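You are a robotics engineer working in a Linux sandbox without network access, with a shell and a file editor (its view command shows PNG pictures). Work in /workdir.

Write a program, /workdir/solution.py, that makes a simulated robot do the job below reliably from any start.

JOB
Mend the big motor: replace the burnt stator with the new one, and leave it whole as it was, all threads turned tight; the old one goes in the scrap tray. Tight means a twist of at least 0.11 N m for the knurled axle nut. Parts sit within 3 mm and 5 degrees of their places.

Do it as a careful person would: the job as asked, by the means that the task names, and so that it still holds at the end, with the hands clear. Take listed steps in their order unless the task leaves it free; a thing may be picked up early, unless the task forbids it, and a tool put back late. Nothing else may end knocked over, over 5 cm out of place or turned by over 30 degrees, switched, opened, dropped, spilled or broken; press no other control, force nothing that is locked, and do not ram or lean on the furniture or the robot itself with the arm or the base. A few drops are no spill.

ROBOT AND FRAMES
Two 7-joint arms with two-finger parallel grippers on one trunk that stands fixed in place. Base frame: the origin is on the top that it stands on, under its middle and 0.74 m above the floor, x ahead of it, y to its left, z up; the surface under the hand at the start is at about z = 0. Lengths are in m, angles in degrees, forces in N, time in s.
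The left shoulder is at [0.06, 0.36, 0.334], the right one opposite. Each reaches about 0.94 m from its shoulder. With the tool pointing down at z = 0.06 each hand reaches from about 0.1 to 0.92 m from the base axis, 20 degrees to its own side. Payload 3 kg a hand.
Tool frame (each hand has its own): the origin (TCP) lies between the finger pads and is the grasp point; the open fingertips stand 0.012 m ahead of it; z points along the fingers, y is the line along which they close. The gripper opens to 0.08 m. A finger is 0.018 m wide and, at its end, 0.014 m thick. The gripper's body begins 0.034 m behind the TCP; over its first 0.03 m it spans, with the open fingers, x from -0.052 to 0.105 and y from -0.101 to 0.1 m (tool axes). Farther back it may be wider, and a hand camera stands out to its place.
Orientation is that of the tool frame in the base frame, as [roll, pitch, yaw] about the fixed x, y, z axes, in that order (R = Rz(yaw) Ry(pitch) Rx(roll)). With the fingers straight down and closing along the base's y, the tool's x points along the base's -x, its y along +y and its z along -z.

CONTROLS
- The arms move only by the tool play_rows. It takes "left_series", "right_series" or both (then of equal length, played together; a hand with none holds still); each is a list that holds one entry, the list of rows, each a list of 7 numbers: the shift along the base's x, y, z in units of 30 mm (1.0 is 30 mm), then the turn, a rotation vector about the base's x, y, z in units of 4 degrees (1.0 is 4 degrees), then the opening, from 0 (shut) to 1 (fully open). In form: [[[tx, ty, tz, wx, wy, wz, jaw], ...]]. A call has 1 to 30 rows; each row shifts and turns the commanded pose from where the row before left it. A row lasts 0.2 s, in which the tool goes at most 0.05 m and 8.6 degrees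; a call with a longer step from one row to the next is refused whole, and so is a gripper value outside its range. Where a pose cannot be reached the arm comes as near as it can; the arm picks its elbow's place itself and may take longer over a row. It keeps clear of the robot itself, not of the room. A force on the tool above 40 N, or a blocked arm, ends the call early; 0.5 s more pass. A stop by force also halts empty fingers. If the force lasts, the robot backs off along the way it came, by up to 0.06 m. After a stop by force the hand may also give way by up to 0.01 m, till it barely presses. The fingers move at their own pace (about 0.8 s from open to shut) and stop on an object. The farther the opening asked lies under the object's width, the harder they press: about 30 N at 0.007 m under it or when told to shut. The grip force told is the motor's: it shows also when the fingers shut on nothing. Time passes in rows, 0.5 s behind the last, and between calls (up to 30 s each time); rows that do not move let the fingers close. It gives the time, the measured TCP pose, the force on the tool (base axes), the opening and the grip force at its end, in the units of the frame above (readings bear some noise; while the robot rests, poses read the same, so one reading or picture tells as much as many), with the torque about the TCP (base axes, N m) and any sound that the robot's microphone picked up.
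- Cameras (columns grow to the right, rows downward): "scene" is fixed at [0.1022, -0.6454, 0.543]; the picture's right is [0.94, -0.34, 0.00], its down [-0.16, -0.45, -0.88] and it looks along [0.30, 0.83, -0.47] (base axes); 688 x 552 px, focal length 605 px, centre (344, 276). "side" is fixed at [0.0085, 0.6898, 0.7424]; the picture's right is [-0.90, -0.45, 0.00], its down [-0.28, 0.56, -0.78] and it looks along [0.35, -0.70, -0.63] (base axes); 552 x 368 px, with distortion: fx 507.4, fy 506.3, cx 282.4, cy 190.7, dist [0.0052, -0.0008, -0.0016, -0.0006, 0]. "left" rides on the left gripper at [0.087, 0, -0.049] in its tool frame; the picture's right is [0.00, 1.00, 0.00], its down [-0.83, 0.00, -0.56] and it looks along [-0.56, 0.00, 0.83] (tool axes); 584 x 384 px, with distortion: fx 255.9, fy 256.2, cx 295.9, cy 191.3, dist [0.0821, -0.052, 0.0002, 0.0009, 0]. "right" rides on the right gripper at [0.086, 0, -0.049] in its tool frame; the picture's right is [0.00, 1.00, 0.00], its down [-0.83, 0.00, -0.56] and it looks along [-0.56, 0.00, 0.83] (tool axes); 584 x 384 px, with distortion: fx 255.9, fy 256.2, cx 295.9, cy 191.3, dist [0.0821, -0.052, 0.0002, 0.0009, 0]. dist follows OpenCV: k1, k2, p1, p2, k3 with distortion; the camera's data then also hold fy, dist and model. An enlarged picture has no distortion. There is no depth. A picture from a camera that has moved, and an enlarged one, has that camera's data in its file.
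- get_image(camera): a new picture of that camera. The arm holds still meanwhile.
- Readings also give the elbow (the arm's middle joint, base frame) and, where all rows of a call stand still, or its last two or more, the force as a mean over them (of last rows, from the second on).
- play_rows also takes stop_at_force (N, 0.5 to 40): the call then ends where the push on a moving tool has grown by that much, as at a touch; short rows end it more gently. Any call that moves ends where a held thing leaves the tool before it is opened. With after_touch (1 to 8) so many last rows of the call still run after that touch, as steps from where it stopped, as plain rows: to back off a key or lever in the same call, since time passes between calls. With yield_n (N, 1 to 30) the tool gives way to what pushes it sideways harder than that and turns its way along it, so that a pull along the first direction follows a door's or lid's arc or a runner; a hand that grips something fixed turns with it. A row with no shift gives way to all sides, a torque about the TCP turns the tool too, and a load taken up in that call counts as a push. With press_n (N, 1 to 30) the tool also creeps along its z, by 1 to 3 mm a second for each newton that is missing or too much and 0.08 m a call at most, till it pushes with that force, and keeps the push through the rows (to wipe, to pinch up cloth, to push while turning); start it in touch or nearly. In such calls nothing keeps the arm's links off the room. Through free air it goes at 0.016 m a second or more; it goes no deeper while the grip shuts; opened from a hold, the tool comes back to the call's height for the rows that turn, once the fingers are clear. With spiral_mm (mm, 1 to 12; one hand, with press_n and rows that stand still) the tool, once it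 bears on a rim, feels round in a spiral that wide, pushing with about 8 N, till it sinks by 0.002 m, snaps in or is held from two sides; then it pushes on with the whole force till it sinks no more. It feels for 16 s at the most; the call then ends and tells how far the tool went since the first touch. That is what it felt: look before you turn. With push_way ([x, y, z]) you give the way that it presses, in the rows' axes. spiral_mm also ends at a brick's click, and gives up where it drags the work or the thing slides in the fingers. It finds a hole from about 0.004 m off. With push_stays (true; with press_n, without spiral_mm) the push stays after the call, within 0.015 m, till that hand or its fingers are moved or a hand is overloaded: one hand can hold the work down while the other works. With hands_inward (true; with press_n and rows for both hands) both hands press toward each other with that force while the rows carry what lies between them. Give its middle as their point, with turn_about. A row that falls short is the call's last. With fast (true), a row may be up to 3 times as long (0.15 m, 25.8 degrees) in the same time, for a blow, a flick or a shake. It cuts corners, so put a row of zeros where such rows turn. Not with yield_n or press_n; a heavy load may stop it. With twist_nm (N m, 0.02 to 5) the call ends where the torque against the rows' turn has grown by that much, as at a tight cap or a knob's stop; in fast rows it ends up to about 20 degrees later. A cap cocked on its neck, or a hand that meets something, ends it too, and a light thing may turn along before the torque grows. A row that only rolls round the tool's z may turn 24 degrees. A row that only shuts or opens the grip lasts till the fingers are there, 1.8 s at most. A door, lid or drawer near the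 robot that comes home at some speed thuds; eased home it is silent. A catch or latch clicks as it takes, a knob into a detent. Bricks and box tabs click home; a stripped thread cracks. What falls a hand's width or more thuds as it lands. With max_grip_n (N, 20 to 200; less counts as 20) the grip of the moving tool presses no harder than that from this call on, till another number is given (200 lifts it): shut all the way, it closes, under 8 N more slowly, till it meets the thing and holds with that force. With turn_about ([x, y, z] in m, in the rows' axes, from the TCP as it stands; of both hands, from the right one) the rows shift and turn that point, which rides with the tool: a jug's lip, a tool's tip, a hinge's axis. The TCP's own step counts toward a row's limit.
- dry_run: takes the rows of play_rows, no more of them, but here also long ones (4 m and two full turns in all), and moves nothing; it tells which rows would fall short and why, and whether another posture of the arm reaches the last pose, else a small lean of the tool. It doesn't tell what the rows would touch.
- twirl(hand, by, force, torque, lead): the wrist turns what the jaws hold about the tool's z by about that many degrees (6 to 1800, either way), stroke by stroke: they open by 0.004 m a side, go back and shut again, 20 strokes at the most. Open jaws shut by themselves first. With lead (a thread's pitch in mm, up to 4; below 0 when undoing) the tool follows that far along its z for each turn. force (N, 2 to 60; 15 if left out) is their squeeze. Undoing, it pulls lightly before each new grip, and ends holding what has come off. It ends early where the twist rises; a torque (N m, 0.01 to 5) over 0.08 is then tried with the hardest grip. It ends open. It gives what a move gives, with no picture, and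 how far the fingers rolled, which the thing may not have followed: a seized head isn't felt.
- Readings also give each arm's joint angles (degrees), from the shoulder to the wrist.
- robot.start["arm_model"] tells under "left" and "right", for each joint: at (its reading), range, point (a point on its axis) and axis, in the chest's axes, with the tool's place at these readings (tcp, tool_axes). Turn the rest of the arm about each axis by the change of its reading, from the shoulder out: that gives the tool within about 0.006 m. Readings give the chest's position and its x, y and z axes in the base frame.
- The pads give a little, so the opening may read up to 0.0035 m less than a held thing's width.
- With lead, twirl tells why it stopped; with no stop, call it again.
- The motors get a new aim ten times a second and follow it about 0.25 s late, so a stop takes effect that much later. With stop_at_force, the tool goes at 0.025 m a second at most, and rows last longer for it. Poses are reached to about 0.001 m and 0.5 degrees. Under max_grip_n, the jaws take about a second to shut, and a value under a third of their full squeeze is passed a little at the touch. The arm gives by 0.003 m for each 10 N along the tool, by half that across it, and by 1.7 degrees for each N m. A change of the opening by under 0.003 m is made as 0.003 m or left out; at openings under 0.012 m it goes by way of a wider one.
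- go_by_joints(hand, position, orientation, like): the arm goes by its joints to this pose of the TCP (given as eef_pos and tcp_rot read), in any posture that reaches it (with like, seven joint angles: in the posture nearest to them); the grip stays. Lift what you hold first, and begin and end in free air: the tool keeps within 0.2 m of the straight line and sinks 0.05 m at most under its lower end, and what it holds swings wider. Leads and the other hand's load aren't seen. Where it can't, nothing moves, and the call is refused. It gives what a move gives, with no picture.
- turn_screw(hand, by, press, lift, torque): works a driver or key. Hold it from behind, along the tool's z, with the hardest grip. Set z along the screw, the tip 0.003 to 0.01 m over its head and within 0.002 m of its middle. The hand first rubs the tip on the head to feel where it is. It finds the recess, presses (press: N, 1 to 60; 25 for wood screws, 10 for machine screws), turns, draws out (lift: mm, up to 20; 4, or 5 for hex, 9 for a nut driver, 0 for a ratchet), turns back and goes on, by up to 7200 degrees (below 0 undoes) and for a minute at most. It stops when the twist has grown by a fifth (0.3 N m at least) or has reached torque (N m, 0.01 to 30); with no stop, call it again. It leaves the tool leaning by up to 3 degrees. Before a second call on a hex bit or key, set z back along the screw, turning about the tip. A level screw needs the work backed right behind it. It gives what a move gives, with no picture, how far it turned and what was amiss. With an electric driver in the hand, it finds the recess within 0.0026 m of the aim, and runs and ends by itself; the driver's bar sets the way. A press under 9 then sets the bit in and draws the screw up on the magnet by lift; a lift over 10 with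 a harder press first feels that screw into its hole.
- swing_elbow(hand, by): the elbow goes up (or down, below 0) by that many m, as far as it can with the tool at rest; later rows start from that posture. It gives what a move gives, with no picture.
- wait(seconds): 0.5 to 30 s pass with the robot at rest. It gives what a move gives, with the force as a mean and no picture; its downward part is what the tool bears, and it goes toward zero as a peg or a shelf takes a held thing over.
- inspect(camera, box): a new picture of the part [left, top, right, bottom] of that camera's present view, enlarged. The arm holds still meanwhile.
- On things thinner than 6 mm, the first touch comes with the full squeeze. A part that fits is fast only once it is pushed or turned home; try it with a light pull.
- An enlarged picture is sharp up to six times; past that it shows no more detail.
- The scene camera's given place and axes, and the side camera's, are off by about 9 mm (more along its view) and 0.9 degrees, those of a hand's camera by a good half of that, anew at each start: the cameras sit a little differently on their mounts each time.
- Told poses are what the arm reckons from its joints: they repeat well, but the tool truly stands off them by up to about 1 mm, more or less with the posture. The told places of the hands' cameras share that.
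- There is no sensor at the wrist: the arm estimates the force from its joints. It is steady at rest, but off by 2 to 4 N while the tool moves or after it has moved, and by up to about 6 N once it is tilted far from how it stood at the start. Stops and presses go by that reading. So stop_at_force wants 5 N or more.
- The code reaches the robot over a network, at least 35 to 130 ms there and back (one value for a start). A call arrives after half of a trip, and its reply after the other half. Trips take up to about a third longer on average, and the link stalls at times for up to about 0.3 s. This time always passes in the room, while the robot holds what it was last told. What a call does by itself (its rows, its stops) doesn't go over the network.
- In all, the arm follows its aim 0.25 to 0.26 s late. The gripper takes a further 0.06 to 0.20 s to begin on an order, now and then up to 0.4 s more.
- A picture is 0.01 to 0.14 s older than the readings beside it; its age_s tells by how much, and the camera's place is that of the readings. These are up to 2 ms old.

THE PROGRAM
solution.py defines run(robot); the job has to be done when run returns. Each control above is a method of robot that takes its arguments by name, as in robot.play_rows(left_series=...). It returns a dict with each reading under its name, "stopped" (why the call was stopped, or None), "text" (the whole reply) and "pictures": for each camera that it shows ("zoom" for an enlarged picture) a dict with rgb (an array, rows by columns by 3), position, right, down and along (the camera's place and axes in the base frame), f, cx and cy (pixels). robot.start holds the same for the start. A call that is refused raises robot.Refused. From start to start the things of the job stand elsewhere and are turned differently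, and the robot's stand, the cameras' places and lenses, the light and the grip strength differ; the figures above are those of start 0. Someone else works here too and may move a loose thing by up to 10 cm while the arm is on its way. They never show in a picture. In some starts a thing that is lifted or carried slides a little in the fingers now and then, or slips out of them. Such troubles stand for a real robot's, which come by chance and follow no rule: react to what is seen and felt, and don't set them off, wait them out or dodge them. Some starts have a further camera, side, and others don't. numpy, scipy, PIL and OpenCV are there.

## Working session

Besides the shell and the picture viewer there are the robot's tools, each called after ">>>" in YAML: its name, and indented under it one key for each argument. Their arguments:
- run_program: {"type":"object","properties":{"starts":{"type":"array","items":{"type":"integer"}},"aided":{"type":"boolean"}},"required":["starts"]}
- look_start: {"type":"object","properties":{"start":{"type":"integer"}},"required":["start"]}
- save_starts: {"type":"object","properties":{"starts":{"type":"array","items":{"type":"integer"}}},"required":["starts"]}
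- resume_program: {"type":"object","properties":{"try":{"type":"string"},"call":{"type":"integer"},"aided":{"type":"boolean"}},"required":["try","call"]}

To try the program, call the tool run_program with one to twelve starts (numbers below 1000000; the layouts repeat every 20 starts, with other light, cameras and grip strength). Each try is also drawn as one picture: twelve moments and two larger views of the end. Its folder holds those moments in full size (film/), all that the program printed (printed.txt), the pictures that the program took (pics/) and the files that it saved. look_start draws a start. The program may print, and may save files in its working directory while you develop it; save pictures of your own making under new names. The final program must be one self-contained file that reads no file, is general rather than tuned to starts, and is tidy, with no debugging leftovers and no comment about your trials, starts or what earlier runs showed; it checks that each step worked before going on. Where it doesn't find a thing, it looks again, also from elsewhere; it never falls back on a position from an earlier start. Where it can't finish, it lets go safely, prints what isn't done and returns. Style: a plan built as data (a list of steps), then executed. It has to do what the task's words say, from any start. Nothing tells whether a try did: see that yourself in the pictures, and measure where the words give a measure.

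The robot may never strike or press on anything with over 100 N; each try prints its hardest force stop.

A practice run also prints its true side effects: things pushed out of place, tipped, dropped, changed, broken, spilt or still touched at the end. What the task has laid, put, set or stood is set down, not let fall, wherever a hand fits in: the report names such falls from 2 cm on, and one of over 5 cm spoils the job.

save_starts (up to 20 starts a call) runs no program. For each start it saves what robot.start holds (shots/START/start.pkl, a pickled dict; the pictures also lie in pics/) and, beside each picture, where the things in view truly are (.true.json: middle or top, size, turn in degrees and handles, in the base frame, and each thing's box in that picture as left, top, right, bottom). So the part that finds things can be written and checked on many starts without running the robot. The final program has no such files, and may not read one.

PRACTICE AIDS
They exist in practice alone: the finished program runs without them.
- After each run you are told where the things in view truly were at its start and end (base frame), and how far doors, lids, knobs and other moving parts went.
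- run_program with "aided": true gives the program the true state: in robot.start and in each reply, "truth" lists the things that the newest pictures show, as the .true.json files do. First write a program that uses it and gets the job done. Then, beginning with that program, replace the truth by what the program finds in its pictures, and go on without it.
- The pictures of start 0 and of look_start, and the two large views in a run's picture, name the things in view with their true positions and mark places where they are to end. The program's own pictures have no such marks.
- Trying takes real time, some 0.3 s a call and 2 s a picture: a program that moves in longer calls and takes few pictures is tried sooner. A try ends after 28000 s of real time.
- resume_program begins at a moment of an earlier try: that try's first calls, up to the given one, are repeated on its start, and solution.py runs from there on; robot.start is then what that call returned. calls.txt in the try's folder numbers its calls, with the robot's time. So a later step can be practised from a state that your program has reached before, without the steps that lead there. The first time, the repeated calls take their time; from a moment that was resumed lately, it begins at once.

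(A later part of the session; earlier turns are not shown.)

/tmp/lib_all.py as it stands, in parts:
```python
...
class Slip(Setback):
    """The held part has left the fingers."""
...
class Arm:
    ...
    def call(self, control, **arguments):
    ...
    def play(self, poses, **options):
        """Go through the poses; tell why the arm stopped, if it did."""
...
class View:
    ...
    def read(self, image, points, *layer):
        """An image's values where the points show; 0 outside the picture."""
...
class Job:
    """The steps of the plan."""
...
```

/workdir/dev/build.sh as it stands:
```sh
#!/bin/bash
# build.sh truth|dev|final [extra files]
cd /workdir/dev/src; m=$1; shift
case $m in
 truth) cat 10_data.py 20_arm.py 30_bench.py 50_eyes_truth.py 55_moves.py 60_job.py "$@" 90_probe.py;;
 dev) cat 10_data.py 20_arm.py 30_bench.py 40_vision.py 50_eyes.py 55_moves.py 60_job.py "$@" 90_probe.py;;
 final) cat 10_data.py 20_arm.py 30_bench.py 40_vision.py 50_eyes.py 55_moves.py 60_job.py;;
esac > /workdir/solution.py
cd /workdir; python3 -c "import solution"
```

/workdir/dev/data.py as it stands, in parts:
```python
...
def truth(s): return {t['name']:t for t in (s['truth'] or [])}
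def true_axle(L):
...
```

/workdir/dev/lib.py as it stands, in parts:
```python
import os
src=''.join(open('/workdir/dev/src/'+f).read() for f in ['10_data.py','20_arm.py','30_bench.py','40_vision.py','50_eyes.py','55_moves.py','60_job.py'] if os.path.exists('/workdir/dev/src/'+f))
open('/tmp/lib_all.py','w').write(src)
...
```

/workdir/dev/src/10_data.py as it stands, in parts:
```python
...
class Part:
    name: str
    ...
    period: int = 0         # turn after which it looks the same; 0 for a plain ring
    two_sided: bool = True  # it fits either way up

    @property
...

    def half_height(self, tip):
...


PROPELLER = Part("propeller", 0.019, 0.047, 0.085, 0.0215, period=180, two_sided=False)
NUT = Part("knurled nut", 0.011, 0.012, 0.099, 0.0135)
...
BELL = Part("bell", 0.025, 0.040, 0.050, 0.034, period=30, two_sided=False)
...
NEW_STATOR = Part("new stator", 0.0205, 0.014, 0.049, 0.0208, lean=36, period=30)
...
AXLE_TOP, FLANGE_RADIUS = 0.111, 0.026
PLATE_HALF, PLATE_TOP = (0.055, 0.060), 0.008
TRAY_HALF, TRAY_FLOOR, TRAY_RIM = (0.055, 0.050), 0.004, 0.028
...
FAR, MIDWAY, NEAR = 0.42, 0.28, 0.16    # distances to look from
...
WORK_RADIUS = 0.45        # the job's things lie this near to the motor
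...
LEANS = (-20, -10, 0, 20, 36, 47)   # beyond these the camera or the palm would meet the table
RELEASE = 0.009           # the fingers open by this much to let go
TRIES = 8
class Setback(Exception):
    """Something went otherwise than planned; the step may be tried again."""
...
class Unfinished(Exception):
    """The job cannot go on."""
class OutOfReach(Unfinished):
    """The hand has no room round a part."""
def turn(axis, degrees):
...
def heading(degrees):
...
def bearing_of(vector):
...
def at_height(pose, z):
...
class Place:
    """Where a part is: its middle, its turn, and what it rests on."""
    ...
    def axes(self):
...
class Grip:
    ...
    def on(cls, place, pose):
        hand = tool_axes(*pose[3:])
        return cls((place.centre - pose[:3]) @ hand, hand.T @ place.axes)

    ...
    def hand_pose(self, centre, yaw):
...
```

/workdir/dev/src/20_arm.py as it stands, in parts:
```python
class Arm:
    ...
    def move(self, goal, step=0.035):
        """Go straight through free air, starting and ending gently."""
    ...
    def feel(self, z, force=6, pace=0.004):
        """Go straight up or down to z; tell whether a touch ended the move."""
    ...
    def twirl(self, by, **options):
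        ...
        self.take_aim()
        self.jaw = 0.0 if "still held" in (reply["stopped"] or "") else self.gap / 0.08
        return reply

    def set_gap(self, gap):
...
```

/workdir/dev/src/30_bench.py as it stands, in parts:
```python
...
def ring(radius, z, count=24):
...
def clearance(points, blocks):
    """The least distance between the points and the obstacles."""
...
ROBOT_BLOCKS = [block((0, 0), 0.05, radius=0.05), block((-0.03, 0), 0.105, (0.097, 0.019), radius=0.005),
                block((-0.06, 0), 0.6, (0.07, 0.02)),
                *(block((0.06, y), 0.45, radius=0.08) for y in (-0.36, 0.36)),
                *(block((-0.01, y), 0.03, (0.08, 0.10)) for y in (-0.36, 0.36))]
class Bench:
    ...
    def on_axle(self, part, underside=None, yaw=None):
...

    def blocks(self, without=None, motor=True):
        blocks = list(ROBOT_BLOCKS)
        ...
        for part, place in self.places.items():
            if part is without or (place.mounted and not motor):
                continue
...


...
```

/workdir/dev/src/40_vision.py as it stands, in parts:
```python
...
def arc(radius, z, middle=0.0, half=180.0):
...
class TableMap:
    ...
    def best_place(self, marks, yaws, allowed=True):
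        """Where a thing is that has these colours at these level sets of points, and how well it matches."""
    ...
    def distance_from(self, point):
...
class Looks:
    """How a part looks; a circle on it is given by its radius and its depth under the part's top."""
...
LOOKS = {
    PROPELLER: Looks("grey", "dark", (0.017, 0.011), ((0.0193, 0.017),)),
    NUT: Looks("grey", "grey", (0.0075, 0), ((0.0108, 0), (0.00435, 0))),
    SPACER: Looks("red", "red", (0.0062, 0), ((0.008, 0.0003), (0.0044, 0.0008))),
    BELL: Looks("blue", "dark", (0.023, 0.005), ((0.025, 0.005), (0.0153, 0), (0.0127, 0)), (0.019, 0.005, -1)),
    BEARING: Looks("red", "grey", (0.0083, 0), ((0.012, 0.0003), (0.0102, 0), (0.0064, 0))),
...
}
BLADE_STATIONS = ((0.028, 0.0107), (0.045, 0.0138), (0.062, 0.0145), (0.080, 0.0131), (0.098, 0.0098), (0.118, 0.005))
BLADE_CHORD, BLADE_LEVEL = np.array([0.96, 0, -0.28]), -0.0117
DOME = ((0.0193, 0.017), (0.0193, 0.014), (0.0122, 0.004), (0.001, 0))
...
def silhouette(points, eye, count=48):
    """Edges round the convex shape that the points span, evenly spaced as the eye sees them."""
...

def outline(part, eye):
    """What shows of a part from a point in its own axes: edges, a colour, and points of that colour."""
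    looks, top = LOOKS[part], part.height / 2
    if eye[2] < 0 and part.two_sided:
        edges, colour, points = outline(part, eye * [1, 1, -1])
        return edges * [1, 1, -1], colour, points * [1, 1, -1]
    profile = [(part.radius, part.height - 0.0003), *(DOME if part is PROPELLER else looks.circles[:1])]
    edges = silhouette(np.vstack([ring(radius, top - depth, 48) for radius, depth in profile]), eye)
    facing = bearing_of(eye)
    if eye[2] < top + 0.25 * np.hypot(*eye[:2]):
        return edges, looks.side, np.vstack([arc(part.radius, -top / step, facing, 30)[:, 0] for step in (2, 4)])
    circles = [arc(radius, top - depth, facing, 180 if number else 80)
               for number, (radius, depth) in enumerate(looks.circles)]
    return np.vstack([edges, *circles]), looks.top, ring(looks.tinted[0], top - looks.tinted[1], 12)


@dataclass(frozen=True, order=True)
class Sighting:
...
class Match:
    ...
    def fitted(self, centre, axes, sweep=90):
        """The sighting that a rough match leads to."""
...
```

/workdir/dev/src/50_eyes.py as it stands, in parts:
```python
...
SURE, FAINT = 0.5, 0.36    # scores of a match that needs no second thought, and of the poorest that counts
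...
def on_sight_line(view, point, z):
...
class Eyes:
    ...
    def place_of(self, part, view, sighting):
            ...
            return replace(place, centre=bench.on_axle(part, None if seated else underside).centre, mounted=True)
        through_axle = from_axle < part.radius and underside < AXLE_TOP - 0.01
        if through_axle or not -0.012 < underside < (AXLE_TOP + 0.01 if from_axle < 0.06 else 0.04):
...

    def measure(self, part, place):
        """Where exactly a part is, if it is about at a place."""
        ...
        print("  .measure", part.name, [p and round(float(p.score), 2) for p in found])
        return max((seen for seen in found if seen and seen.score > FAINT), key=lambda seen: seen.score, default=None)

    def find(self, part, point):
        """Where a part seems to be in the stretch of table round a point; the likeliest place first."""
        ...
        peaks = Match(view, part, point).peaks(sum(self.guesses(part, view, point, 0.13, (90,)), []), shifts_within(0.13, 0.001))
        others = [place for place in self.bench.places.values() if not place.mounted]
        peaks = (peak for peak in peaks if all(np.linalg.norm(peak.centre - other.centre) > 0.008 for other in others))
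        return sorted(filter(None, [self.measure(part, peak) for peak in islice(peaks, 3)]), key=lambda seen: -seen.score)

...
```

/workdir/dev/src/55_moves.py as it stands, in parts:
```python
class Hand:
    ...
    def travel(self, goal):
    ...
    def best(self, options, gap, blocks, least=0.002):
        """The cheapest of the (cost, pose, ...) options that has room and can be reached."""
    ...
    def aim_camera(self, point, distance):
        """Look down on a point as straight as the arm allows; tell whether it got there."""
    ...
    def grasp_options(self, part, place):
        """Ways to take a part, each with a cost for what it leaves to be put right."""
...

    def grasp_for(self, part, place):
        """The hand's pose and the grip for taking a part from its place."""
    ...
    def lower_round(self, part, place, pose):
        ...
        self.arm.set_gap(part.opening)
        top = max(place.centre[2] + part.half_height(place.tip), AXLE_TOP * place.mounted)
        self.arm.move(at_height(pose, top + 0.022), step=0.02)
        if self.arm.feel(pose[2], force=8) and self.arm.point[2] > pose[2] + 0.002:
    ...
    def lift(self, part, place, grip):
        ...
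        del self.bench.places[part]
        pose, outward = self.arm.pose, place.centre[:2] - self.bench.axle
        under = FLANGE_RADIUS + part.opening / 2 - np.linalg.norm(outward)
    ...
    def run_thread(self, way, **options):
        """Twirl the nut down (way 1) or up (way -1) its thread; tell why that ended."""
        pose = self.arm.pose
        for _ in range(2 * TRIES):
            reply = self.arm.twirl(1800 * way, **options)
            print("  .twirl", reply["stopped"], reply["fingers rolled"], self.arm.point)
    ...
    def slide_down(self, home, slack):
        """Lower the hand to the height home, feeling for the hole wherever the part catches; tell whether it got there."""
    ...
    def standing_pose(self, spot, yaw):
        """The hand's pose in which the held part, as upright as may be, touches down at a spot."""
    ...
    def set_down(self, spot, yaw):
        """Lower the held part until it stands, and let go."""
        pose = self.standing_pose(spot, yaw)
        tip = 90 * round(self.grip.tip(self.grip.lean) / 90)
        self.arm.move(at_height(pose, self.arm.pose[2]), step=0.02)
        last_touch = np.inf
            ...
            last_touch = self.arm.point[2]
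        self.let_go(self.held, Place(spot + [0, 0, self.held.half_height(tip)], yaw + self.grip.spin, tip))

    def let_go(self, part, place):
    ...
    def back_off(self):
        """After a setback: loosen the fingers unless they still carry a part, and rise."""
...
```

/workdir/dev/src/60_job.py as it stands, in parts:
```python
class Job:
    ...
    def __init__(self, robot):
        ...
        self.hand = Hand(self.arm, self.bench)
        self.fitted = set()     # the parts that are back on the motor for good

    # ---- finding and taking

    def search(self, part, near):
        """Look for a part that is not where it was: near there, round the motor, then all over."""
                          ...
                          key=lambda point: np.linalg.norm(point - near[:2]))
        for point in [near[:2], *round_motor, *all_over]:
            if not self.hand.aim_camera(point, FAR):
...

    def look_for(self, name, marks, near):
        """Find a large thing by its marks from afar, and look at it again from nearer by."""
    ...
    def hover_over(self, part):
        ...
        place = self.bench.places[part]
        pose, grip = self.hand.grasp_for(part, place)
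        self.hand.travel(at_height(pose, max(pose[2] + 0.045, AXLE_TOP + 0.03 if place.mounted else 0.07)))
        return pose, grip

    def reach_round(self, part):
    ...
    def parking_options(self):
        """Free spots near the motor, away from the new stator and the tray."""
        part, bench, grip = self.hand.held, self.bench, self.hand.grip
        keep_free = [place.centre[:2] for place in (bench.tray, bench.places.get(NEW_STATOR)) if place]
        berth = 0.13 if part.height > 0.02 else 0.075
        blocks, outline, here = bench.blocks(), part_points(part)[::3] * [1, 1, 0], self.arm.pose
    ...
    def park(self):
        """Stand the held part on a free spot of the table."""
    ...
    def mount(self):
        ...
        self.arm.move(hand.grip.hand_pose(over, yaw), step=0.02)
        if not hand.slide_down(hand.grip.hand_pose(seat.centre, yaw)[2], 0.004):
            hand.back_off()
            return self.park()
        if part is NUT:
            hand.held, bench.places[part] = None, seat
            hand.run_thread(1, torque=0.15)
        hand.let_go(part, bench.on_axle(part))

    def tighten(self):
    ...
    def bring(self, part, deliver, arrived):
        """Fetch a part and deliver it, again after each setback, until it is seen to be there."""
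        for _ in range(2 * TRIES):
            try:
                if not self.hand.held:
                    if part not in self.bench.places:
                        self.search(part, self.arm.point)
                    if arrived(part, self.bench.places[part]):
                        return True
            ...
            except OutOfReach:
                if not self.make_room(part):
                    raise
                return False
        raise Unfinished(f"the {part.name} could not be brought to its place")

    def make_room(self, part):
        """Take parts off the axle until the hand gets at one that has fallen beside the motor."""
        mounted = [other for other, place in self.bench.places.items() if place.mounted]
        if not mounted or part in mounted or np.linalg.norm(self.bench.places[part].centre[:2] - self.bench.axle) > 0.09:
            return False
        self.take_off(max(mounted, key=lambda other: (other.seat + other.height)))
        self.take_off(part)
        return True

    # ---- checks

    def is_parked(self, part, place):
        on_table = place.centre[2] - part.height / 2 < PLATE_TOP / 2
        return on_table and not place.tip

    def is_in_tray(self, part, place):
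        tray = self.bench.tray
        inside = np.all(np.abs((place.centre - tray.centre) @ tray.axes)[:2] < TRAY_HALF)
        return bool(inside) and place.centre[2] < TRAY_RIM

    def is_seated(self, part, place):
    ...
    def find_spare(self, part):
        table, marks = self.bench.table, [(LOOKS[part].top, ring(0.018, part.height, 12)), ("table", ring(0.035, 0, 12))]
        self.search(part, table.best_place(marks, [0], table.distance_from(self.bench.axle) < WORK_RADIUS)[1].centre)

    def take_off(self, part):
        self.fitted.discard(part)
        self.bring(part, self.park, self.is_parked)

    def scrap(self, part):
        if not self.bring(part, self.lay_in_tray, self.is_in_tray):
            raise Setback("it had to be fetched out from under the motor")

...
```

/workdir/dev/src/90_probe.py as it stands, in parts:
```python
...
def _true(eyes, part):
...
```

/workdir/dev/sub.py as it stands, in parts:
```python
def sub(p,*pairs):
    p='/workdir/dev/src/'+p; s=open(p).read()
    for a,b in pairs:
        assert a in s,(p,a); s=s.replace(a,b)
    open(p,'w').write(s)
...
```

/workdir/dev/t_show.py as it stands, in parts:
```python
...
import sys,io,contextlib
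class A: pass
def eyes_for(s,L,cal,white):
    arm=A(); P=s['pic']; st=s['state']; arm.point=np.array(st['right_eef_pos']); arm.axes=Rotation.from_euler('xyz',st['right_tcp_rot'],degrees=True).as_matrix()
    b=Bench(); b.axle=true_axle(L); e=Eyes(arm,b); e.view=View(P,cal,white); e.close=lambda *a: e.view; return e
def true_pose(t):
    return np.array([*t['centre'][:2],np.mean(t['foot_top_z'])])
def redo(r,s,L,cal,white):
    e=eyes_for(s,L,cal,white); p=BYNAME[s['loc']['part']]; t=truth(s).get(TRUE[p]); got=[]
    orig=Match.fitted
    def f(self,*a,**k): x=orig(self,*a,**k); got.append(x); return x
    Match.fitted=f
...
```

```bash
cd /workdir/dev; cat data.py | head -30; timeout 550 python3 t_slips.py $(ls ../runs | cut -c1-3 | sort -u | grep -v 034 | awk '$1>=8' | paste -sd,) 2>&1 | tail -40 | cut -c1-170
```

```text
import glob,os,pickle,numpy as np,cv2
from shots import load,sheet
def runs(pat=('024','025','028')):
    return sorted(os.path.basename(d) for p in pat for d in glob.glob(f'/workdir/runs/{p}*_start*') if os.path.exists(d+'/shots.pkl'))
def truth(s): return {t['name']:t for t in (s['truth'] or [])}
def true_axle(L):
    for s in L:
        t=truth(s).get('motor bell')
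        if t: return np.array([round((t['centre'][0]-0.041)/0.05)*0.05+0.041, round((t['centre'][1]-0.0275)/0.05)*0.05+0.0275])
7_start7 195 brass collar feel<set_down<park hand [-0.25  0.08  0.02] -> (array([-0.254,  0.078,  0.004]), 0)
0_start7 88 red spacer move<travel<set_down hand [-0.09  0.    0.15] -> (array([-0.024, -0.048,  0.015]), 0)
3_start0 70 knurled nut move<travel<set_down hand [-0.08 -0.03  0.15] -> (array([-0.081, -0.069,  0.006]), 180)
4_start14 343 burnt stator feel<lift<fetch hand [-0.13 -0.14  0.04] -> (array([-0.13 , -0.14 ,  0.007]), 0)
4_start3 56 propeller move<travel<stand_at hand [0.09 0.1  0.06] -> (array([0.086, 0.096, 0.024]), 0)
4_start3 359 burnt stator move<travel<stand_at hand [-0.05  0.15  0.06] -> (array([-0.046,  0.152,  0.007]), 0)
4_start9 117 bell feel<lift<fetch hand [-0.   -0.    0.12] -> (array([-0.   ,  0.001,  0.07 ]), 0)
5_start0 75 knurled nut feel<lift<fetch hand [-0.   -0.    0.14] -> (array([0.   , 0.   , 0.112]), 0)
5_start14 384 bell move<travel<stand_at hand [-0.12 -0.08  0.06] -> (array([-0.121, -0.075,  0.02 ]), 0)
5_start17 75 knurled nut feel<set_down<stand_at hand [-0.02 -0.11  0.03] -> (array([-0.024, -0.114,  0.006]), 0)
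5_start17 173 burnt stator move<travel<lay_in_tray hand [0.   0.   0.31] -> (array([ 0.   , -0.001,  0.056]), 0)
8_start21 173 burnt stator feel<lift<fetch hand [0.  0.  0.1] -> (array([ 0.   , -0.001,  0.056]), 0)
8_start22 93 red spacer move<travel<stand_at hand [-0.05 -0.12  0.14] -> (array([-0.033, -0.072,  0.007]), 0)
8_start22 263 bell move<travel<mount hand [ 0.21 -0.21  0.18] -> (array([ 0.201, -0.209,  0.02 ]), 0)
8_start27 294 red spacer move<travel<mount hand [-0.05  0.03  0.14] -> (array([-0.069,  0.041,  0.007]), 0)
8_start34 178 new stator move<travel<stand_at hand [-0.01 -0.16  0.04] -> (array([-0.006, -0.164,  0.007]), 0)
8_start34 317 knurled nut move<travel<mount hand [ 0.04 -0.11  0.12] -> (array([ 0.046, -0.104,  0.006]), 0)
8_start37 50 propeller move<travel<stand_at hand [ 0.12 -0.06  0.06] -> (array([ 0.116, -0.061,  0.024]), 0)
9_start46 92 knurled nut feel<lift<fetch hand [-0.    0.    0.14] -> (array([-0.   ,  0.   ,  0.112]), 0)
0_start54 101 propeller move<lift<fetch hand [-0.   -0.03  0.13] -> (array([-0.001,  0.001,  0.109]), 0)
2_start46 166 bell feel<lift<fetch hand [-0.   -0.    0.11] -> (array([-0.   , -0.001,  0.07 ]), 0)
2_start46 345 bell feel<lift<fetch hand [0.06 0.11 0.05] -> (array([0.061, 0.114, 0.02 ]), 0)
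3_start51 247 burnt stator feel<lift<fetch hand [-0.    0.    0.08] -> (array([-0.   , -0.001,  0.056]), 0)
```

```bash
cd /workdir/dev; grep -h "\.twirl" ../runs/033_start5[01]/log.txt | cut -c1-170; timeout 550 python3 t_show.py 034_start62:210,239 034_start66:241 034_start67:315,336,342 034_start64:212 034_start65:226,233 2>&1 | cut -c1-200
```

```text
  .twirl None -931.0 [0.242  0.1274 0.1156]
  .twirl None -900.0 [0.2418 0.1272 0.1173]
  .twirl it has come off its thread and is still held -360.0 [0.2418 0.1268 0.1249]
  .twirl None 1010.0 [0.2419 0.1273 0.1178]
  .twirl None 910.0 [0.2413 0.1277 0.1132]
  .twirl the twist at the wrist rose to the torque asked for 249.0 [0.242  0.1272 0.1133]
  .twirl None -881.0 [0.2407 0.1279 0.1164]
  .twirl None -720.0 [0.2406 0.1272 0.1194]
  .twirl it has come off its thread and is still held -730.0 [0.241  0.1273 0.1256]
  .twirl None 1010.0 [0.2404 0.1279 0.117 ]
  .twirl None 910.0 [0.2405 0.1277 0.114 ]
  .twirl the twist at the wrist rose to the torque asked for 209.0 [0.2411 0.1276 0.113 ]
start62 210 fit 0.48 tip 178 [ 1.  1. -4.] [0.48, 0.0, 0.48, 0.19, 0.19] ([0.531, 0.098, 0.023], 168)
start62 239 fit 0.46 tip 89 [-210.  128.    6.] [0.4, 0.31, 0.46, 0.4] ([0.531, 0.098, 0.023], 168)
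start66 241 fit 0.33 tip 178 [ 2.  2. -1.] [0.3, 0.24, 0.33, 0.23, 0.0] ([0.268, 0.183, 0.021], 175)
start67 315 fit 0.46 tip 90 [ 661. -133.  746.] [0.46, 0.46] ([-0.42, 0.215, -0.728], 90)
start67 336 fit 0.59 tip 88 [ 425. -187.  746.] [0.49, 0.59] ([-0.42, 0.215, -0.728], 90)
start67 342 fit 0.57 tip 93 [ 416. -196.  751.] [0.47, 0.57] ([-0.42, 0.215, -0.728], 90)
start64 212 fit 0.57 tip 3 [-0.  0. -3.] [0.57] ([0.257, 0.174, 0.012], 180)
start65 226 fit 0.72 tip 3 [ 1.  0. -6.] true 0.73 [0.72] ([0.238, 0.129, 0.012], 0)
start65 233 fit 0.80 tip 1 [ 2.  1. -2.] true 0.79 [0.8] ([0.238, 0.129, 0.012], 0)
```

View /tmp/m.png

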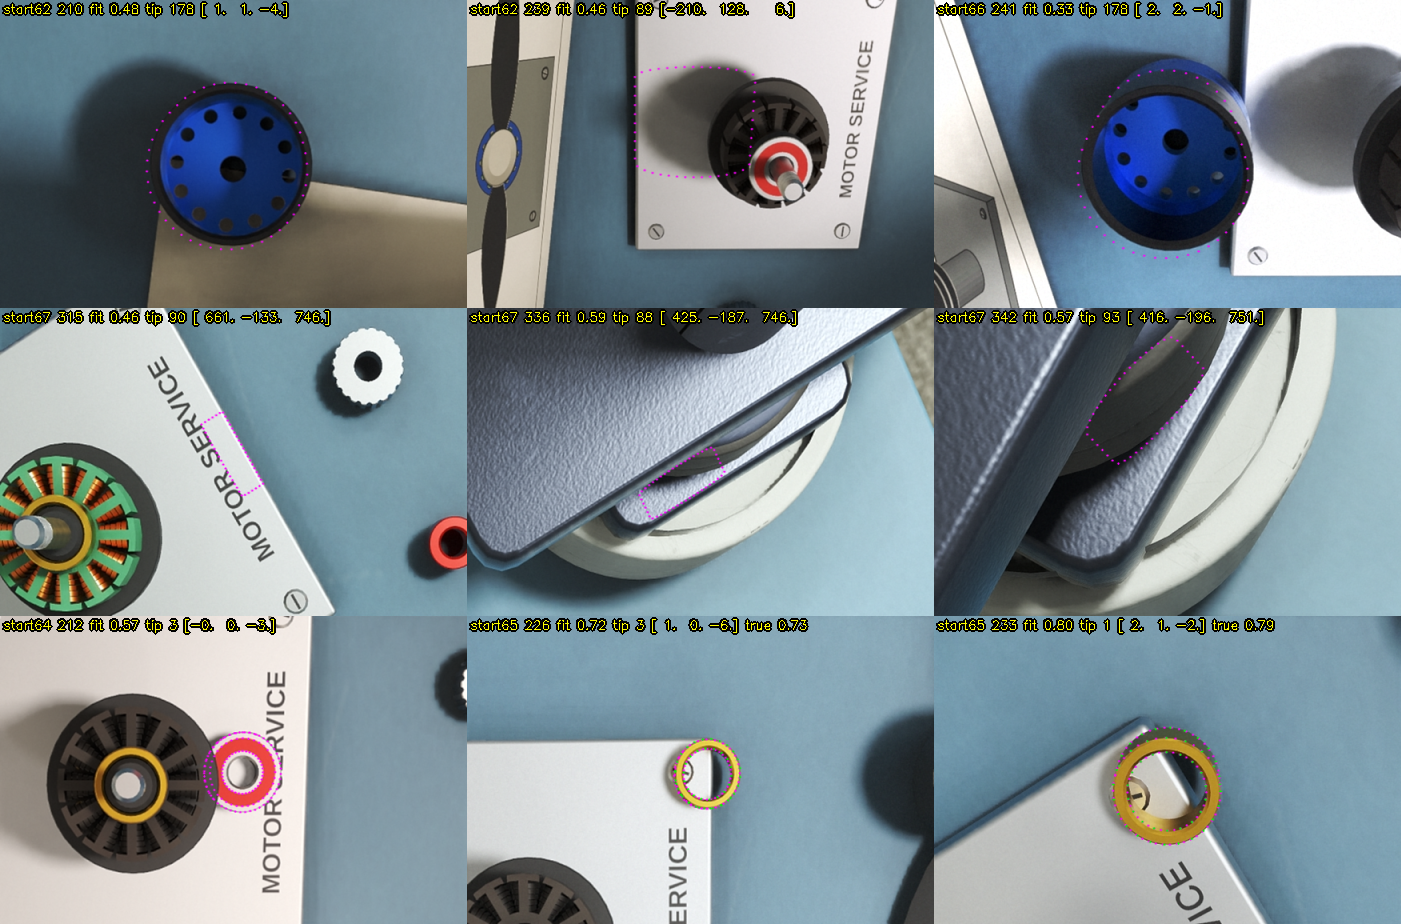

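```bash
cd /workdir/dev; cat > /tmp/e.py <<'EOF'
import sys; sys.path.insert(0,'/workdir/dev')
from sub import *
sub('10_data.py',
 ("    two_sided: bool = True  # it fits either way up\n","    two_sided: bool = True  # its two ends look alike\n"),
 ("        return cls((place.centre - pose[:3]) @ hand, hand.T @ place.axes)","        return cls((place.centre - pose[:3]) @ hand * [1, 0, 1], hand.T @ place.axes)"),
 ("RELEASE = 0.009 ","FULL_GAP = 0.08\nRELEASE = 0.009 "))
sub('20_arm.py',("self.gap / 0.08","self.gap / FULL_GAP"),("gap / 0.08","gap / FULL_GAP"))
sub('30_bench.py',
 ('''    def blocks(self, without=None, motor=True):''','''    def level_at(self, point):
        """The height of what a thing would rest on at a point: the plate, the tray's floor or the table."""
        if np.all(abs((point[:2] - self.axle) @ turn("z", self.plate_yaw)[:2, :2]) < PLATE_HALF):
            return PLATE_TOP
        return TRAY_FLOOR if np.all(abs((point - self.tray.centre) @ self.tray.axes)[:2] < TRAY_HALF) else 0

    def blocks(self, without=(), motor=True):'''),
 ("if part is without or (place","if part in without or (place"))
between('40_vision.py','def outline(part, eye):','@dataclass(frozen=True, order=True)','''def outline(part, eye):
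    """What shows of a part from a point in its own axes: edges, a colour, and points of that colour."""
    looks, top = LOOKS[part], part.height / 2
    profile = [(part.radius, part.height - 0.0003), *(DOME if part is PROPELLER else looks.circles[:1])]
    edges = silhouette(np.vstack([ring(radius, top - depth, 48) for radius, depth in profile]), eye)
    facing, end = bearing_of(eye), np.sign(eye[2])
    face = looks if end > 0 or part.two_sided else UNDERSIDES.get(part)
    if not face or abs(eye[2]) < top + 0.25 * np.hypot(*eye[:2]):
        return edges, looks.side, np.vstack([arc(part.radius, -top / step, facing, 30)[:, 0] for step in (2, 4)])
    circles = [arc(radius, end * (top - depth), facing, 180 if number else 80)
               for number, (radius, depth) in enumerate(face.circles)]
    return np.vstack([edges, *circles]), face.top, ring(face.tinted[0], end * (top - face.tinted[1]), 12)


''')
sub('40_vision.py',("BLADE_STATIONS = ",'UNDERSIDES = {BELL: Looks("blue", "dark", (0.012, 0.005), ((0.025, 0), (0.022, 0)))}\nBLADE_STATIONS = '))
between('50_eyes.py','        through_axle = ','    def measure(','''        if from_axle < part.radius and underside < AXLE_TOP - 0.01 or clearance(place.centre[None], ROBOT_BLOCKS) < 0:
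            return None
        # Its distance shows poorly, so it is taken to rest on what lies under it.
        level = bench.level_at(on_sight_line(view, place.centre, PLATE_TOP / 2 + part.half_height(tip)))
        if tip % 90 and underside < level / 2:
            level = 0
        if abs(underside - level) < 0.012:
            return replace(place, centre=on_sight_line(view, place.centre, level + part.half_height(tip)))
        return place if 0 < underside < (AXLE_TOP + 0.01 if from_axle < 0.06 else 0.04) else None

''')
sub('50_eyes.py',
 ('''        return max((seen for seen in found if seen and seen.score > FAINT), key=lambda seen: seen.score, default=None)
''','''        seen = max((seen for seen in found if seen and seen.score > FAINT), key=lambda seen: seen.score, default=None)
        # Only one end of the nut takes the thread, so keep track of which is which.
        return seen.flipped if seen and part is NUT and seen.axes[:, 2] @ place.axes[:, 2] < -0.2 else seen
'''),
 ('''        others = [place for place in self.bench.places.values() if not place.mounted]
        peaks = (peak for peak in peaks if all(np.linalg.norm(peak.centre - other.centre) > 0.008 for other in others))
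''','''        others = [(place.centre, other.radius) for other, place in self.bench.places.items() if not place.mounted]
        peaks = (peak for peak in peaks if all(np.linalg.norm(peak.centre - centre) > radius for centre, radius in others))
'''))
between('55_moves.py','    def grasp_for(','        top = max(place.centre[2] + part.half_height(place.tip), AXLE_TOP * place.mounted)\n        self.arm.move(at_height(pose, top + 0.022)','''    def grasp_for(self, part, place, without=()):
        """The hand's pose and the grip for taking a part; off centre, to sweep it out, if there is no other way."""
        options = list(self.grasp_options(part, place))
        if part.two_sided and part is not NUT and place.tip > 45:
            options += self.grasp_options(part, place.flipped)
        blocks = self.bench.blocks((part, *without), motor=not place.mounted)
        for aside in (0,) if place.mounted else (0, (FULL_GAP - part.opening) / 2):
            moved = [(cost, pose + [*(side * heading(pose[3] + 90)), 0, 0, 0], grip)
                     for cost, pose, grip in options for side in {aside, -aside}]
            choice = self.best(moved, part.opening + 2 * aside, blocks)
            if choice:
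                return choice
        return None

    def lower_round(self, part, place, pose):
        """Bring the open fingers down round a part."""
        self.arm.set_gap(part.opening + 2 * abs((place.centre - pose[:3])[:2] @ heading(pose[3] + 90)))
''')
sub('55_moves.py',
 ("pose, outward = self.arm.pose, place.centre[:2] - self.bench.axle","pose, outward = self.arm.pose, (self.arm.point + self.arm.axes @ grip.offset)[:2] - self.bench.axle"),
 ('''        pose = self.arm.pose
        for _ in range(2 * TRIES):
            reply = self.arm.twirl''','''        pose = self.arm.pose
        for _ in range(TRIES):
            reply = self.arm.twirl'''),
 ('''        pose = self.standing_pose(spot, yaw)
        tip = 90 * round(self.grip.tip(self.grip.lean) / 90)
''','''        pose, tip = self.standing_pose(spot, yaw), self.grip.tip(self.grip.lean)
'''),
 ('''        self.let_go(self.held, Place(spot + [0, 0, self.held.half_height(tip)], yaw + self.grip.spin, tip))
''','''        yaw, tip = (yaw + self.grip.spin, 0) if tip < 45 else (bearing_of(self.arm.axes @ self.grip.axes[:, 2]), tip)
        self.let_go(self.held, Place(spot + [0, 0, self.held.half_height(tip)], yaw, tip))
'''))
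between('60_job.py','        for point in [near[:2], *round_motor','    def look_for(','''        sightings = []
        for point in [near[:2], *round_motor, *all_over]:
            for rough in self.eyes.find(part, point) if self.hand.aim_camera(point, FAR) else []:
                self.hand.aim_camera(rough.centre, NEAR + part.height)
                sightings += filter(None, [self.eyes.measure(part, rough)])
                if sightings and sightings[-1].score > SURE:
                    return sightings[-1]
        if not sightings:
            raise Unfinished(f"the {part.name} is nowhere to be seen")
        return max(sightings, key=lambda seen: seen.score)

''')
sub('60_job.py',
 ("        self.fitted = set()     # the parts that are back on the motor for good\n","        self.fitted = set()     # the parts that are back on the motor for good\n        self.shifted = set()    # the parts that were moved out of another's way\n"),
 ('''        pose, grip = self.hand.grasp_for(part, place)
        self.hand.travel(at_height(pose, max(pose[2] + 0.045, AXLE_TOP + 0.03 if place.mounted else 0.07)))
        return pose, grip
''','''        choice = self.hand.grasp_for(part, place)
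        if not choice:
            raise OutOfReach(f"the hand cannot get at the {part.name}")
        self.hand.travel(at_height(choice[0], max(choice[0][2] + 0.045, AXLE_TOP + 0.03 if place.mounted else 0.07)))
        return choice
'''),
 ('''"""Free spots near the motor, away from the new stator and the tray."""''','''"""Free spots near the motor, away from the tray, the new stator and what has fallen."""'''),
 ('''        keep_free = [place.centre[:2] for place in (bench.tray, bench.places.get(NEW_STATOR)) if place]
''','''        keep_free = [bench.tray.centre[:2], *(place.centre[:2] for other, place in bench.places.items() if not place.mounted
                                              and (other is NEW_STATOR or not self.is_parked(other, place)))]
'''),
 ('''        if not hand.slide_down(hand.grip.hand_pose(seat.centre, yaw)[2], 0.004):
            hand.back_off()
            return self.park()
        if part is NUT:
            hand.held, bench.places[part] = None, seat
            hand.run_thread(1, torque=0.15)
        hand.let_go(part, bench.on_axle(part))
''','''        home = hand.grip.hand_pose(seat.centre, yaw)[2]
        if not hand.slide_down(home, 0.004):
            hand.back_off()
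            return self.park()
        if part is NUT and self.arm.point[2] < home - 0.001 and not self.arm.feel(home - 0.005):
            print("  the nut slides over its thread, so it is upside down")
            hand.back_off()
            self.park()
            bench.places[part] = bench.places[part].flipped
            return
        if part is NUT:
            hand.held, bench.places[part] = None, seat
            hand.run_thread(1, torque=0.15)
        hand.let_go(part, bench.on_axle(part))
'''),
 ("                        self.search(part, self.arm.point)\n","                        self.bench.places[part] = self.search(part, self.arm.point)\n"),
 ('''        self.search(part, table.best_place(marks, [0], table.distance_from(self.bench.axle) < WORK_RADIUS)[1].centre)
''','''        _, likeliest = table.best_place(marks, [0], table.distance_from(self.bench.axle) < WORK_RADIUS)
        self.bench.places[part] = self.search(part, likeliest.centre)
'''),
 ('''        tray = self.bench.tray
        inside = np.all(np.abs((place.centre - tray.centre) @ tray.axes)[:2] < TRAY_HALF)
        return bool(inside) and place.centre[2] < TRAY_RIM
''','''        return self.bench.level_at(place.centre) == TRAY_FLOOR and place.centre[2] < TRAY_RIM
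'''),
 ('raise Setback("it had to be fetched out from under the motor")','raise Setback("room had to be made for it first")'))
between('60_job.py','    def make_room(','    # ---- checks','''    def make_room(self, part):
        """Move what keeps the hand from a part: a loose neighbour, or else the top one on the axle."""
        places, place = dict(self.bench.places), self.bench.places[part]
        for other, was in places.items():
            movable = not was.mounted and other not in {part, *self.shifted}
            if movable and self.hand.grasp_for(part, place, without=[other]):
                self.shifted.add(other)
                self.bring(other, self.park, lambda _, now: np.linalg.norm(now.centre - was.centre) > 0.02)
                return True
        mounted = [other for other in places if places[other].mounted]
        if not mounted or place.mounted or np.linalg.norm(place.centre[:2] - self.bench.axle) > 0.09:
            return False
        self.take_off(max(mounted, key=lambda other: other.seat + other.height))
        return True

''')
sub('60_job.py',('''        self.fitted.discard(part)
        self.bring(part, self.park, self.is_parked)
''','''        self.fitted.discard(part)
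        while not self.bring(part, self.park, self.is_parked):
            print(f"  room was made for the {part.name}")
'''))
EOF
python3 /tmp/e.py; grep -n "blocks(" src/[3-6]*.py | grep -v "blocks()" | grep -v truth | cut -c1-150
```

```text
src/30_bench.py:85:    def blocks(self, without=(), motor=True):
src/55_moves.py:114:        blocks = self.bench.blocks((part, *without), motor=not place.mounted)
src/60_job.py:158:        choice = hand.best(options, self.arm.gap + RELEASE, bench.blocks(motor=False))
```

```bash
cd /workdir/dev; cat > /tmp/e.py <<'EOF'
import sys; sys.path.insert(0,'/workdir/dev')
from sub import *
between('60_job.py','    def make_room(','    # ---- checks','''    def move_aside(self, part):
        was = self.bench.places[part].centre
        self.shifted.add(part)
        self.bring(part, self.park, lambda _, now: np.linalg.norm(now.centre - was) > 0.02)

    def make_room(self, part):
        """Move what keeps the hand from a part: a loose neighbour, or else the top one on the axle."""
        places, place = self.bench.places, self.bench.places[part]
        mounted = [other for other in places if places[other].mounted]
        for other in [other for other in places if other not in {part, *mounted, *self.shifted}]:
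            if self.hand.grasp_for(part, place, without=[other]):
                return self.move_aside(other)
        if not mounted or place.mounted or np.linalg.norm(place.centre[:2] - self.bench.axle) > 0.09:
            raise Unfinished(f"the hand cannot get at the {part.name}")
        self.take_off(max(mounted, key=lambda other: other.seat + other.height))
        self.move_aside(part)

''')
sub('60_job.py',('''                if not self.make_room(part):
                    raise
                return False
''','''                self.make_room(part)
                return False
'''),
('''"""Fetch a part and deliver it, again after each setback, until it is seen to be there."""''',
'''"""Fetch a part and deliver it, again after each setback, until it is seen to be there.

        Gives False if other parts had to be moved first.
        """'''))
EOF
python3 /tmp/e.py; python3 - <<'EOF'
import re
p='/workdir/dev/t_show.py'; s=open(p).read()
s=s.replace("b.axle=true_axle(L);","b.axle=true_axle(L); b.plate_yaw=plate_yaw(s['run']); b.tray=tray_of(L);")
s=s.replace("class A: pass","""class A: pass
def plate_yaw(r):
    for l in list(open(f"/workdir/runs/{r}/log.txt"))[::-1]:
        if '.calibrate' in l and '[' in l: return float(l.split('[')[1].split(']')[0].split()[2])
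    return 0.
def tray_of(L):
    for s in L:
        t=truth(s).get('scrap tray')
        if t: return Place(np.array([*t['centre'][:2],0]),t['yaw']+90)
""")
open(p,'w').write(s)
EOF
timeout 550 python3 t_show.py 034_start62:210,239 034_start66:241 034_start67:336 034_start64:212 034_start65:226,233 2>&1 | cut -c1-200; cat t_meas2.py
```

```text
start62 210 fit 0.75 tip 176 [-0. -0. -1.] [0.75, 0.0, 0.75, 0.19, 0.19] ([0.531, 0.098, 0.023], 168)
start62 239 fit 0.46 tip 89 [-210.  128.    6.] [0.46] ([0.531, 0.098, 0.023], 168)
start66 241 fit 0.73 tip 175 [-1. -1. -1.] [0.73, 0.24, 0.72, 0.23, 0.0] ([0.268, 0.183, 0.021], 175)
start67 336 fit 0.59 tip 88 [ 425. -187.  746.] [0.49, 0.59] ([-0.42, 0.215, -0.728], 90)
start64 212 fit 0.57 tip 3 [-0.  0. -3.] [0.57] ([0.257, 0.174, 0.012], 180)
start65 226 fit 0.72 tip 3 [ 1.  0. -6.] true 0.73 [0.72] ([0.238, 0.129, 0.012], 0)
start65 233 fit 0.80 tip 1 [ 2.  1. -2.] true 0.79 [0.8] ([0.238, 0.129, 0.012], 0)
from lib import *
import pickle,sys,time,io,contextlib
TC={r:logged_cal(r) for r in sys.argv[1].split(',')}
class A: pass
def eyes_for(s,r,L):
    arm=A(); P=s['pic']; arm.axes=np.array([P[k] for k in('right','down','along')]).T@np.array([[0,1,0],[-.8271,0,-.562],[-.562,0,.8271]]); arm.point=P['position']-arm.axes@[.0863,0,-.049]
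    b=Bench(); b.axle=true_axle(L); e=Eyes(arm,b); e.close=lambda *a: View(s['pic'],TC[r],white); return e
R={};BAD=[]
for r in TC:
    L=load(r);n={};white=white_of(L)
    for i,s in enumerate(L):
        hand='in_hand' in s['path']
        if 'measure' not in s['path'] and not hand: continue
        p=BYNAME[s['loc']['part']]; t=truth(s).get(TRUE[p]); n[p]=n.get(p,0)+1
        if not t or n[p]>12: continue
        e=eyes_for(s,r,L); c=np.array([*t['centre'][:2],np.mean(t['foot_top_z'])]); w=e.close()
        if hand: g=Grip(**s['loc']['grip']); c0=e.arm.point+e.arm.axes@g.offset; ax=e.arm.axes@g.axes
        else: pl=Place(**s['loc']['place']); c0=pl.centre; ax=pl.axes
        if np.linalg.norm(c0-c)>.008 or t['tilt']>2: continue
        m=Match(w,p,c0); sh=shifts_within(0.009, 0.0005)[:, [0, 2, 1]] @ e.arm.axes.T if hand else shifts_within(.012,.0007)
        S=m.fitted(c0+sh[m.scores(c0+sh,ax,False).argmax()],ax)
        ray=(c-w.position)/np.linalg.norm(c-w.position); d=S.centre-c; dn=np.cross(ray,w.axes[:,0])
        away=ray*[1,1,0]/np.hypot(*ray[:2])
        if S.score<.45 or np.linalg.norm(d)>.004: BAD.append((draw(w,placed(m.model(S.centre,S.axes,True)[0],S.centre,S.axes)[:,0]),f'{r} {S.score:.2f} {(1000*d).round(1)}'))
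        R.setdefault((p.name,'hand' if hand else 'mount' if c[2]>.04 else 'table'),[]).append([S.score,1000*d@ray,1000*d@dn,1000*d@w.axes[:,0],np.degrees(S.axes[:,2]@away),np.degrees(S.axes[:,2]@w.axes[:,0]),wrap(bearing_of(S.axes[:,0])-t['yaw']-90,p.period or 1e-3)])
print('depth, down, right, tilt away, tilt right, yaw')
for k in sorted(R):
    b=np.array(R[k]); print(f"{k[0]:13s}{k[1]:5s} n{len(b):3d} q",np.percentile(b[:,0],[0,10,50]).round(2),'mean',b[:,1:].mean(0).round(1),'sd',b[:,1:].std(0).round(1),'max',abs(b[:,1:]).max(0).round(1))
if BAD: print(len(BAD)); BAD=BAD[::len(BAD)//16+1]; sheet(*zip(*BAD),4,.7)
```

```bash
cd /workdir/dev; cat > src/x_drop2.py <<'EOF'

SAID = 12
_rng = None; _dropped = set(); _lied = []
def _seed(self):
    global _rng
    if _rng is None: _rng = np.random.default_rng(int(1e7 * abs(self.eyes.correction[0])))
def _dropper(name, chance):
    plain = getattr(Job, name)
    def step(self):
        _seed(self); part = self.hand.held
        if part in _dropped or len(_dropped) >= 2 or _rng.random() > chance or self.hand.grip.tip(part.lean) > 8: return plain(self)
        way = heading(_rng.uniform(0, 360)); d = _rng.uniform(0.0, 0.1); speed = _rng.uniform(0.005, 0.03)
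        z = self.hand.grip.hand_pose(self.bench.on_axle(part, AXLE_TOP + 0.014).centre, 0)[2]
        start = self.hand.grip.hand_pose(np.array([*(self.bench.axle + d * way), 0]), 90); start[2] = z
        end = start + [*(3 * speed * way), 0, 0, 0]
        if not self.hand.best([(0, start)], 0.07, self.bench.blocks(), 0.005) or not self.hand.best([(0, end)], 0.07, self.bench.blocks(), 0.005): return plain(self)
        _dropped.add(part); self.hand.travel(start); self.arm.held_gap = None; self.arm.jaw = (self.arm.gap + 0.006) / 0.08
        self.arm.play(np.linspace(start, end, 4)[1:]); self.arm.call("wait", seconds=1.5)
        self.arm.call("get_image", camera="side" if "side" in self.arm.robot.start["pictures"] else "scene")
        c, t = _true(self.eyes, part)
        raise Slip(f"DROP {t and ((c - [*self.bench.axle, 0]).round(3), t['tilt'])}")
    setattr(Job, name, step)
_dropper("park", 0.25); _dropper("mount", 0.25); _dropper("lay_in_tray", 0.25)
_put_on = Job.put_on
def _p(self, part):
    _seed(self)
    if part is NUT and not _lied and NUT in self.bench.places:
        _lied.append(1)
        if _rng.random() < 0.5: print("LIE nut"); self.bench.places[NUT] = self.bench.places[NUT].flipped
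    return _put_on(self, part)
Job.put_on = _p
EOF
./build.sh dev x_drop2.py
```

```text
(no output)
```

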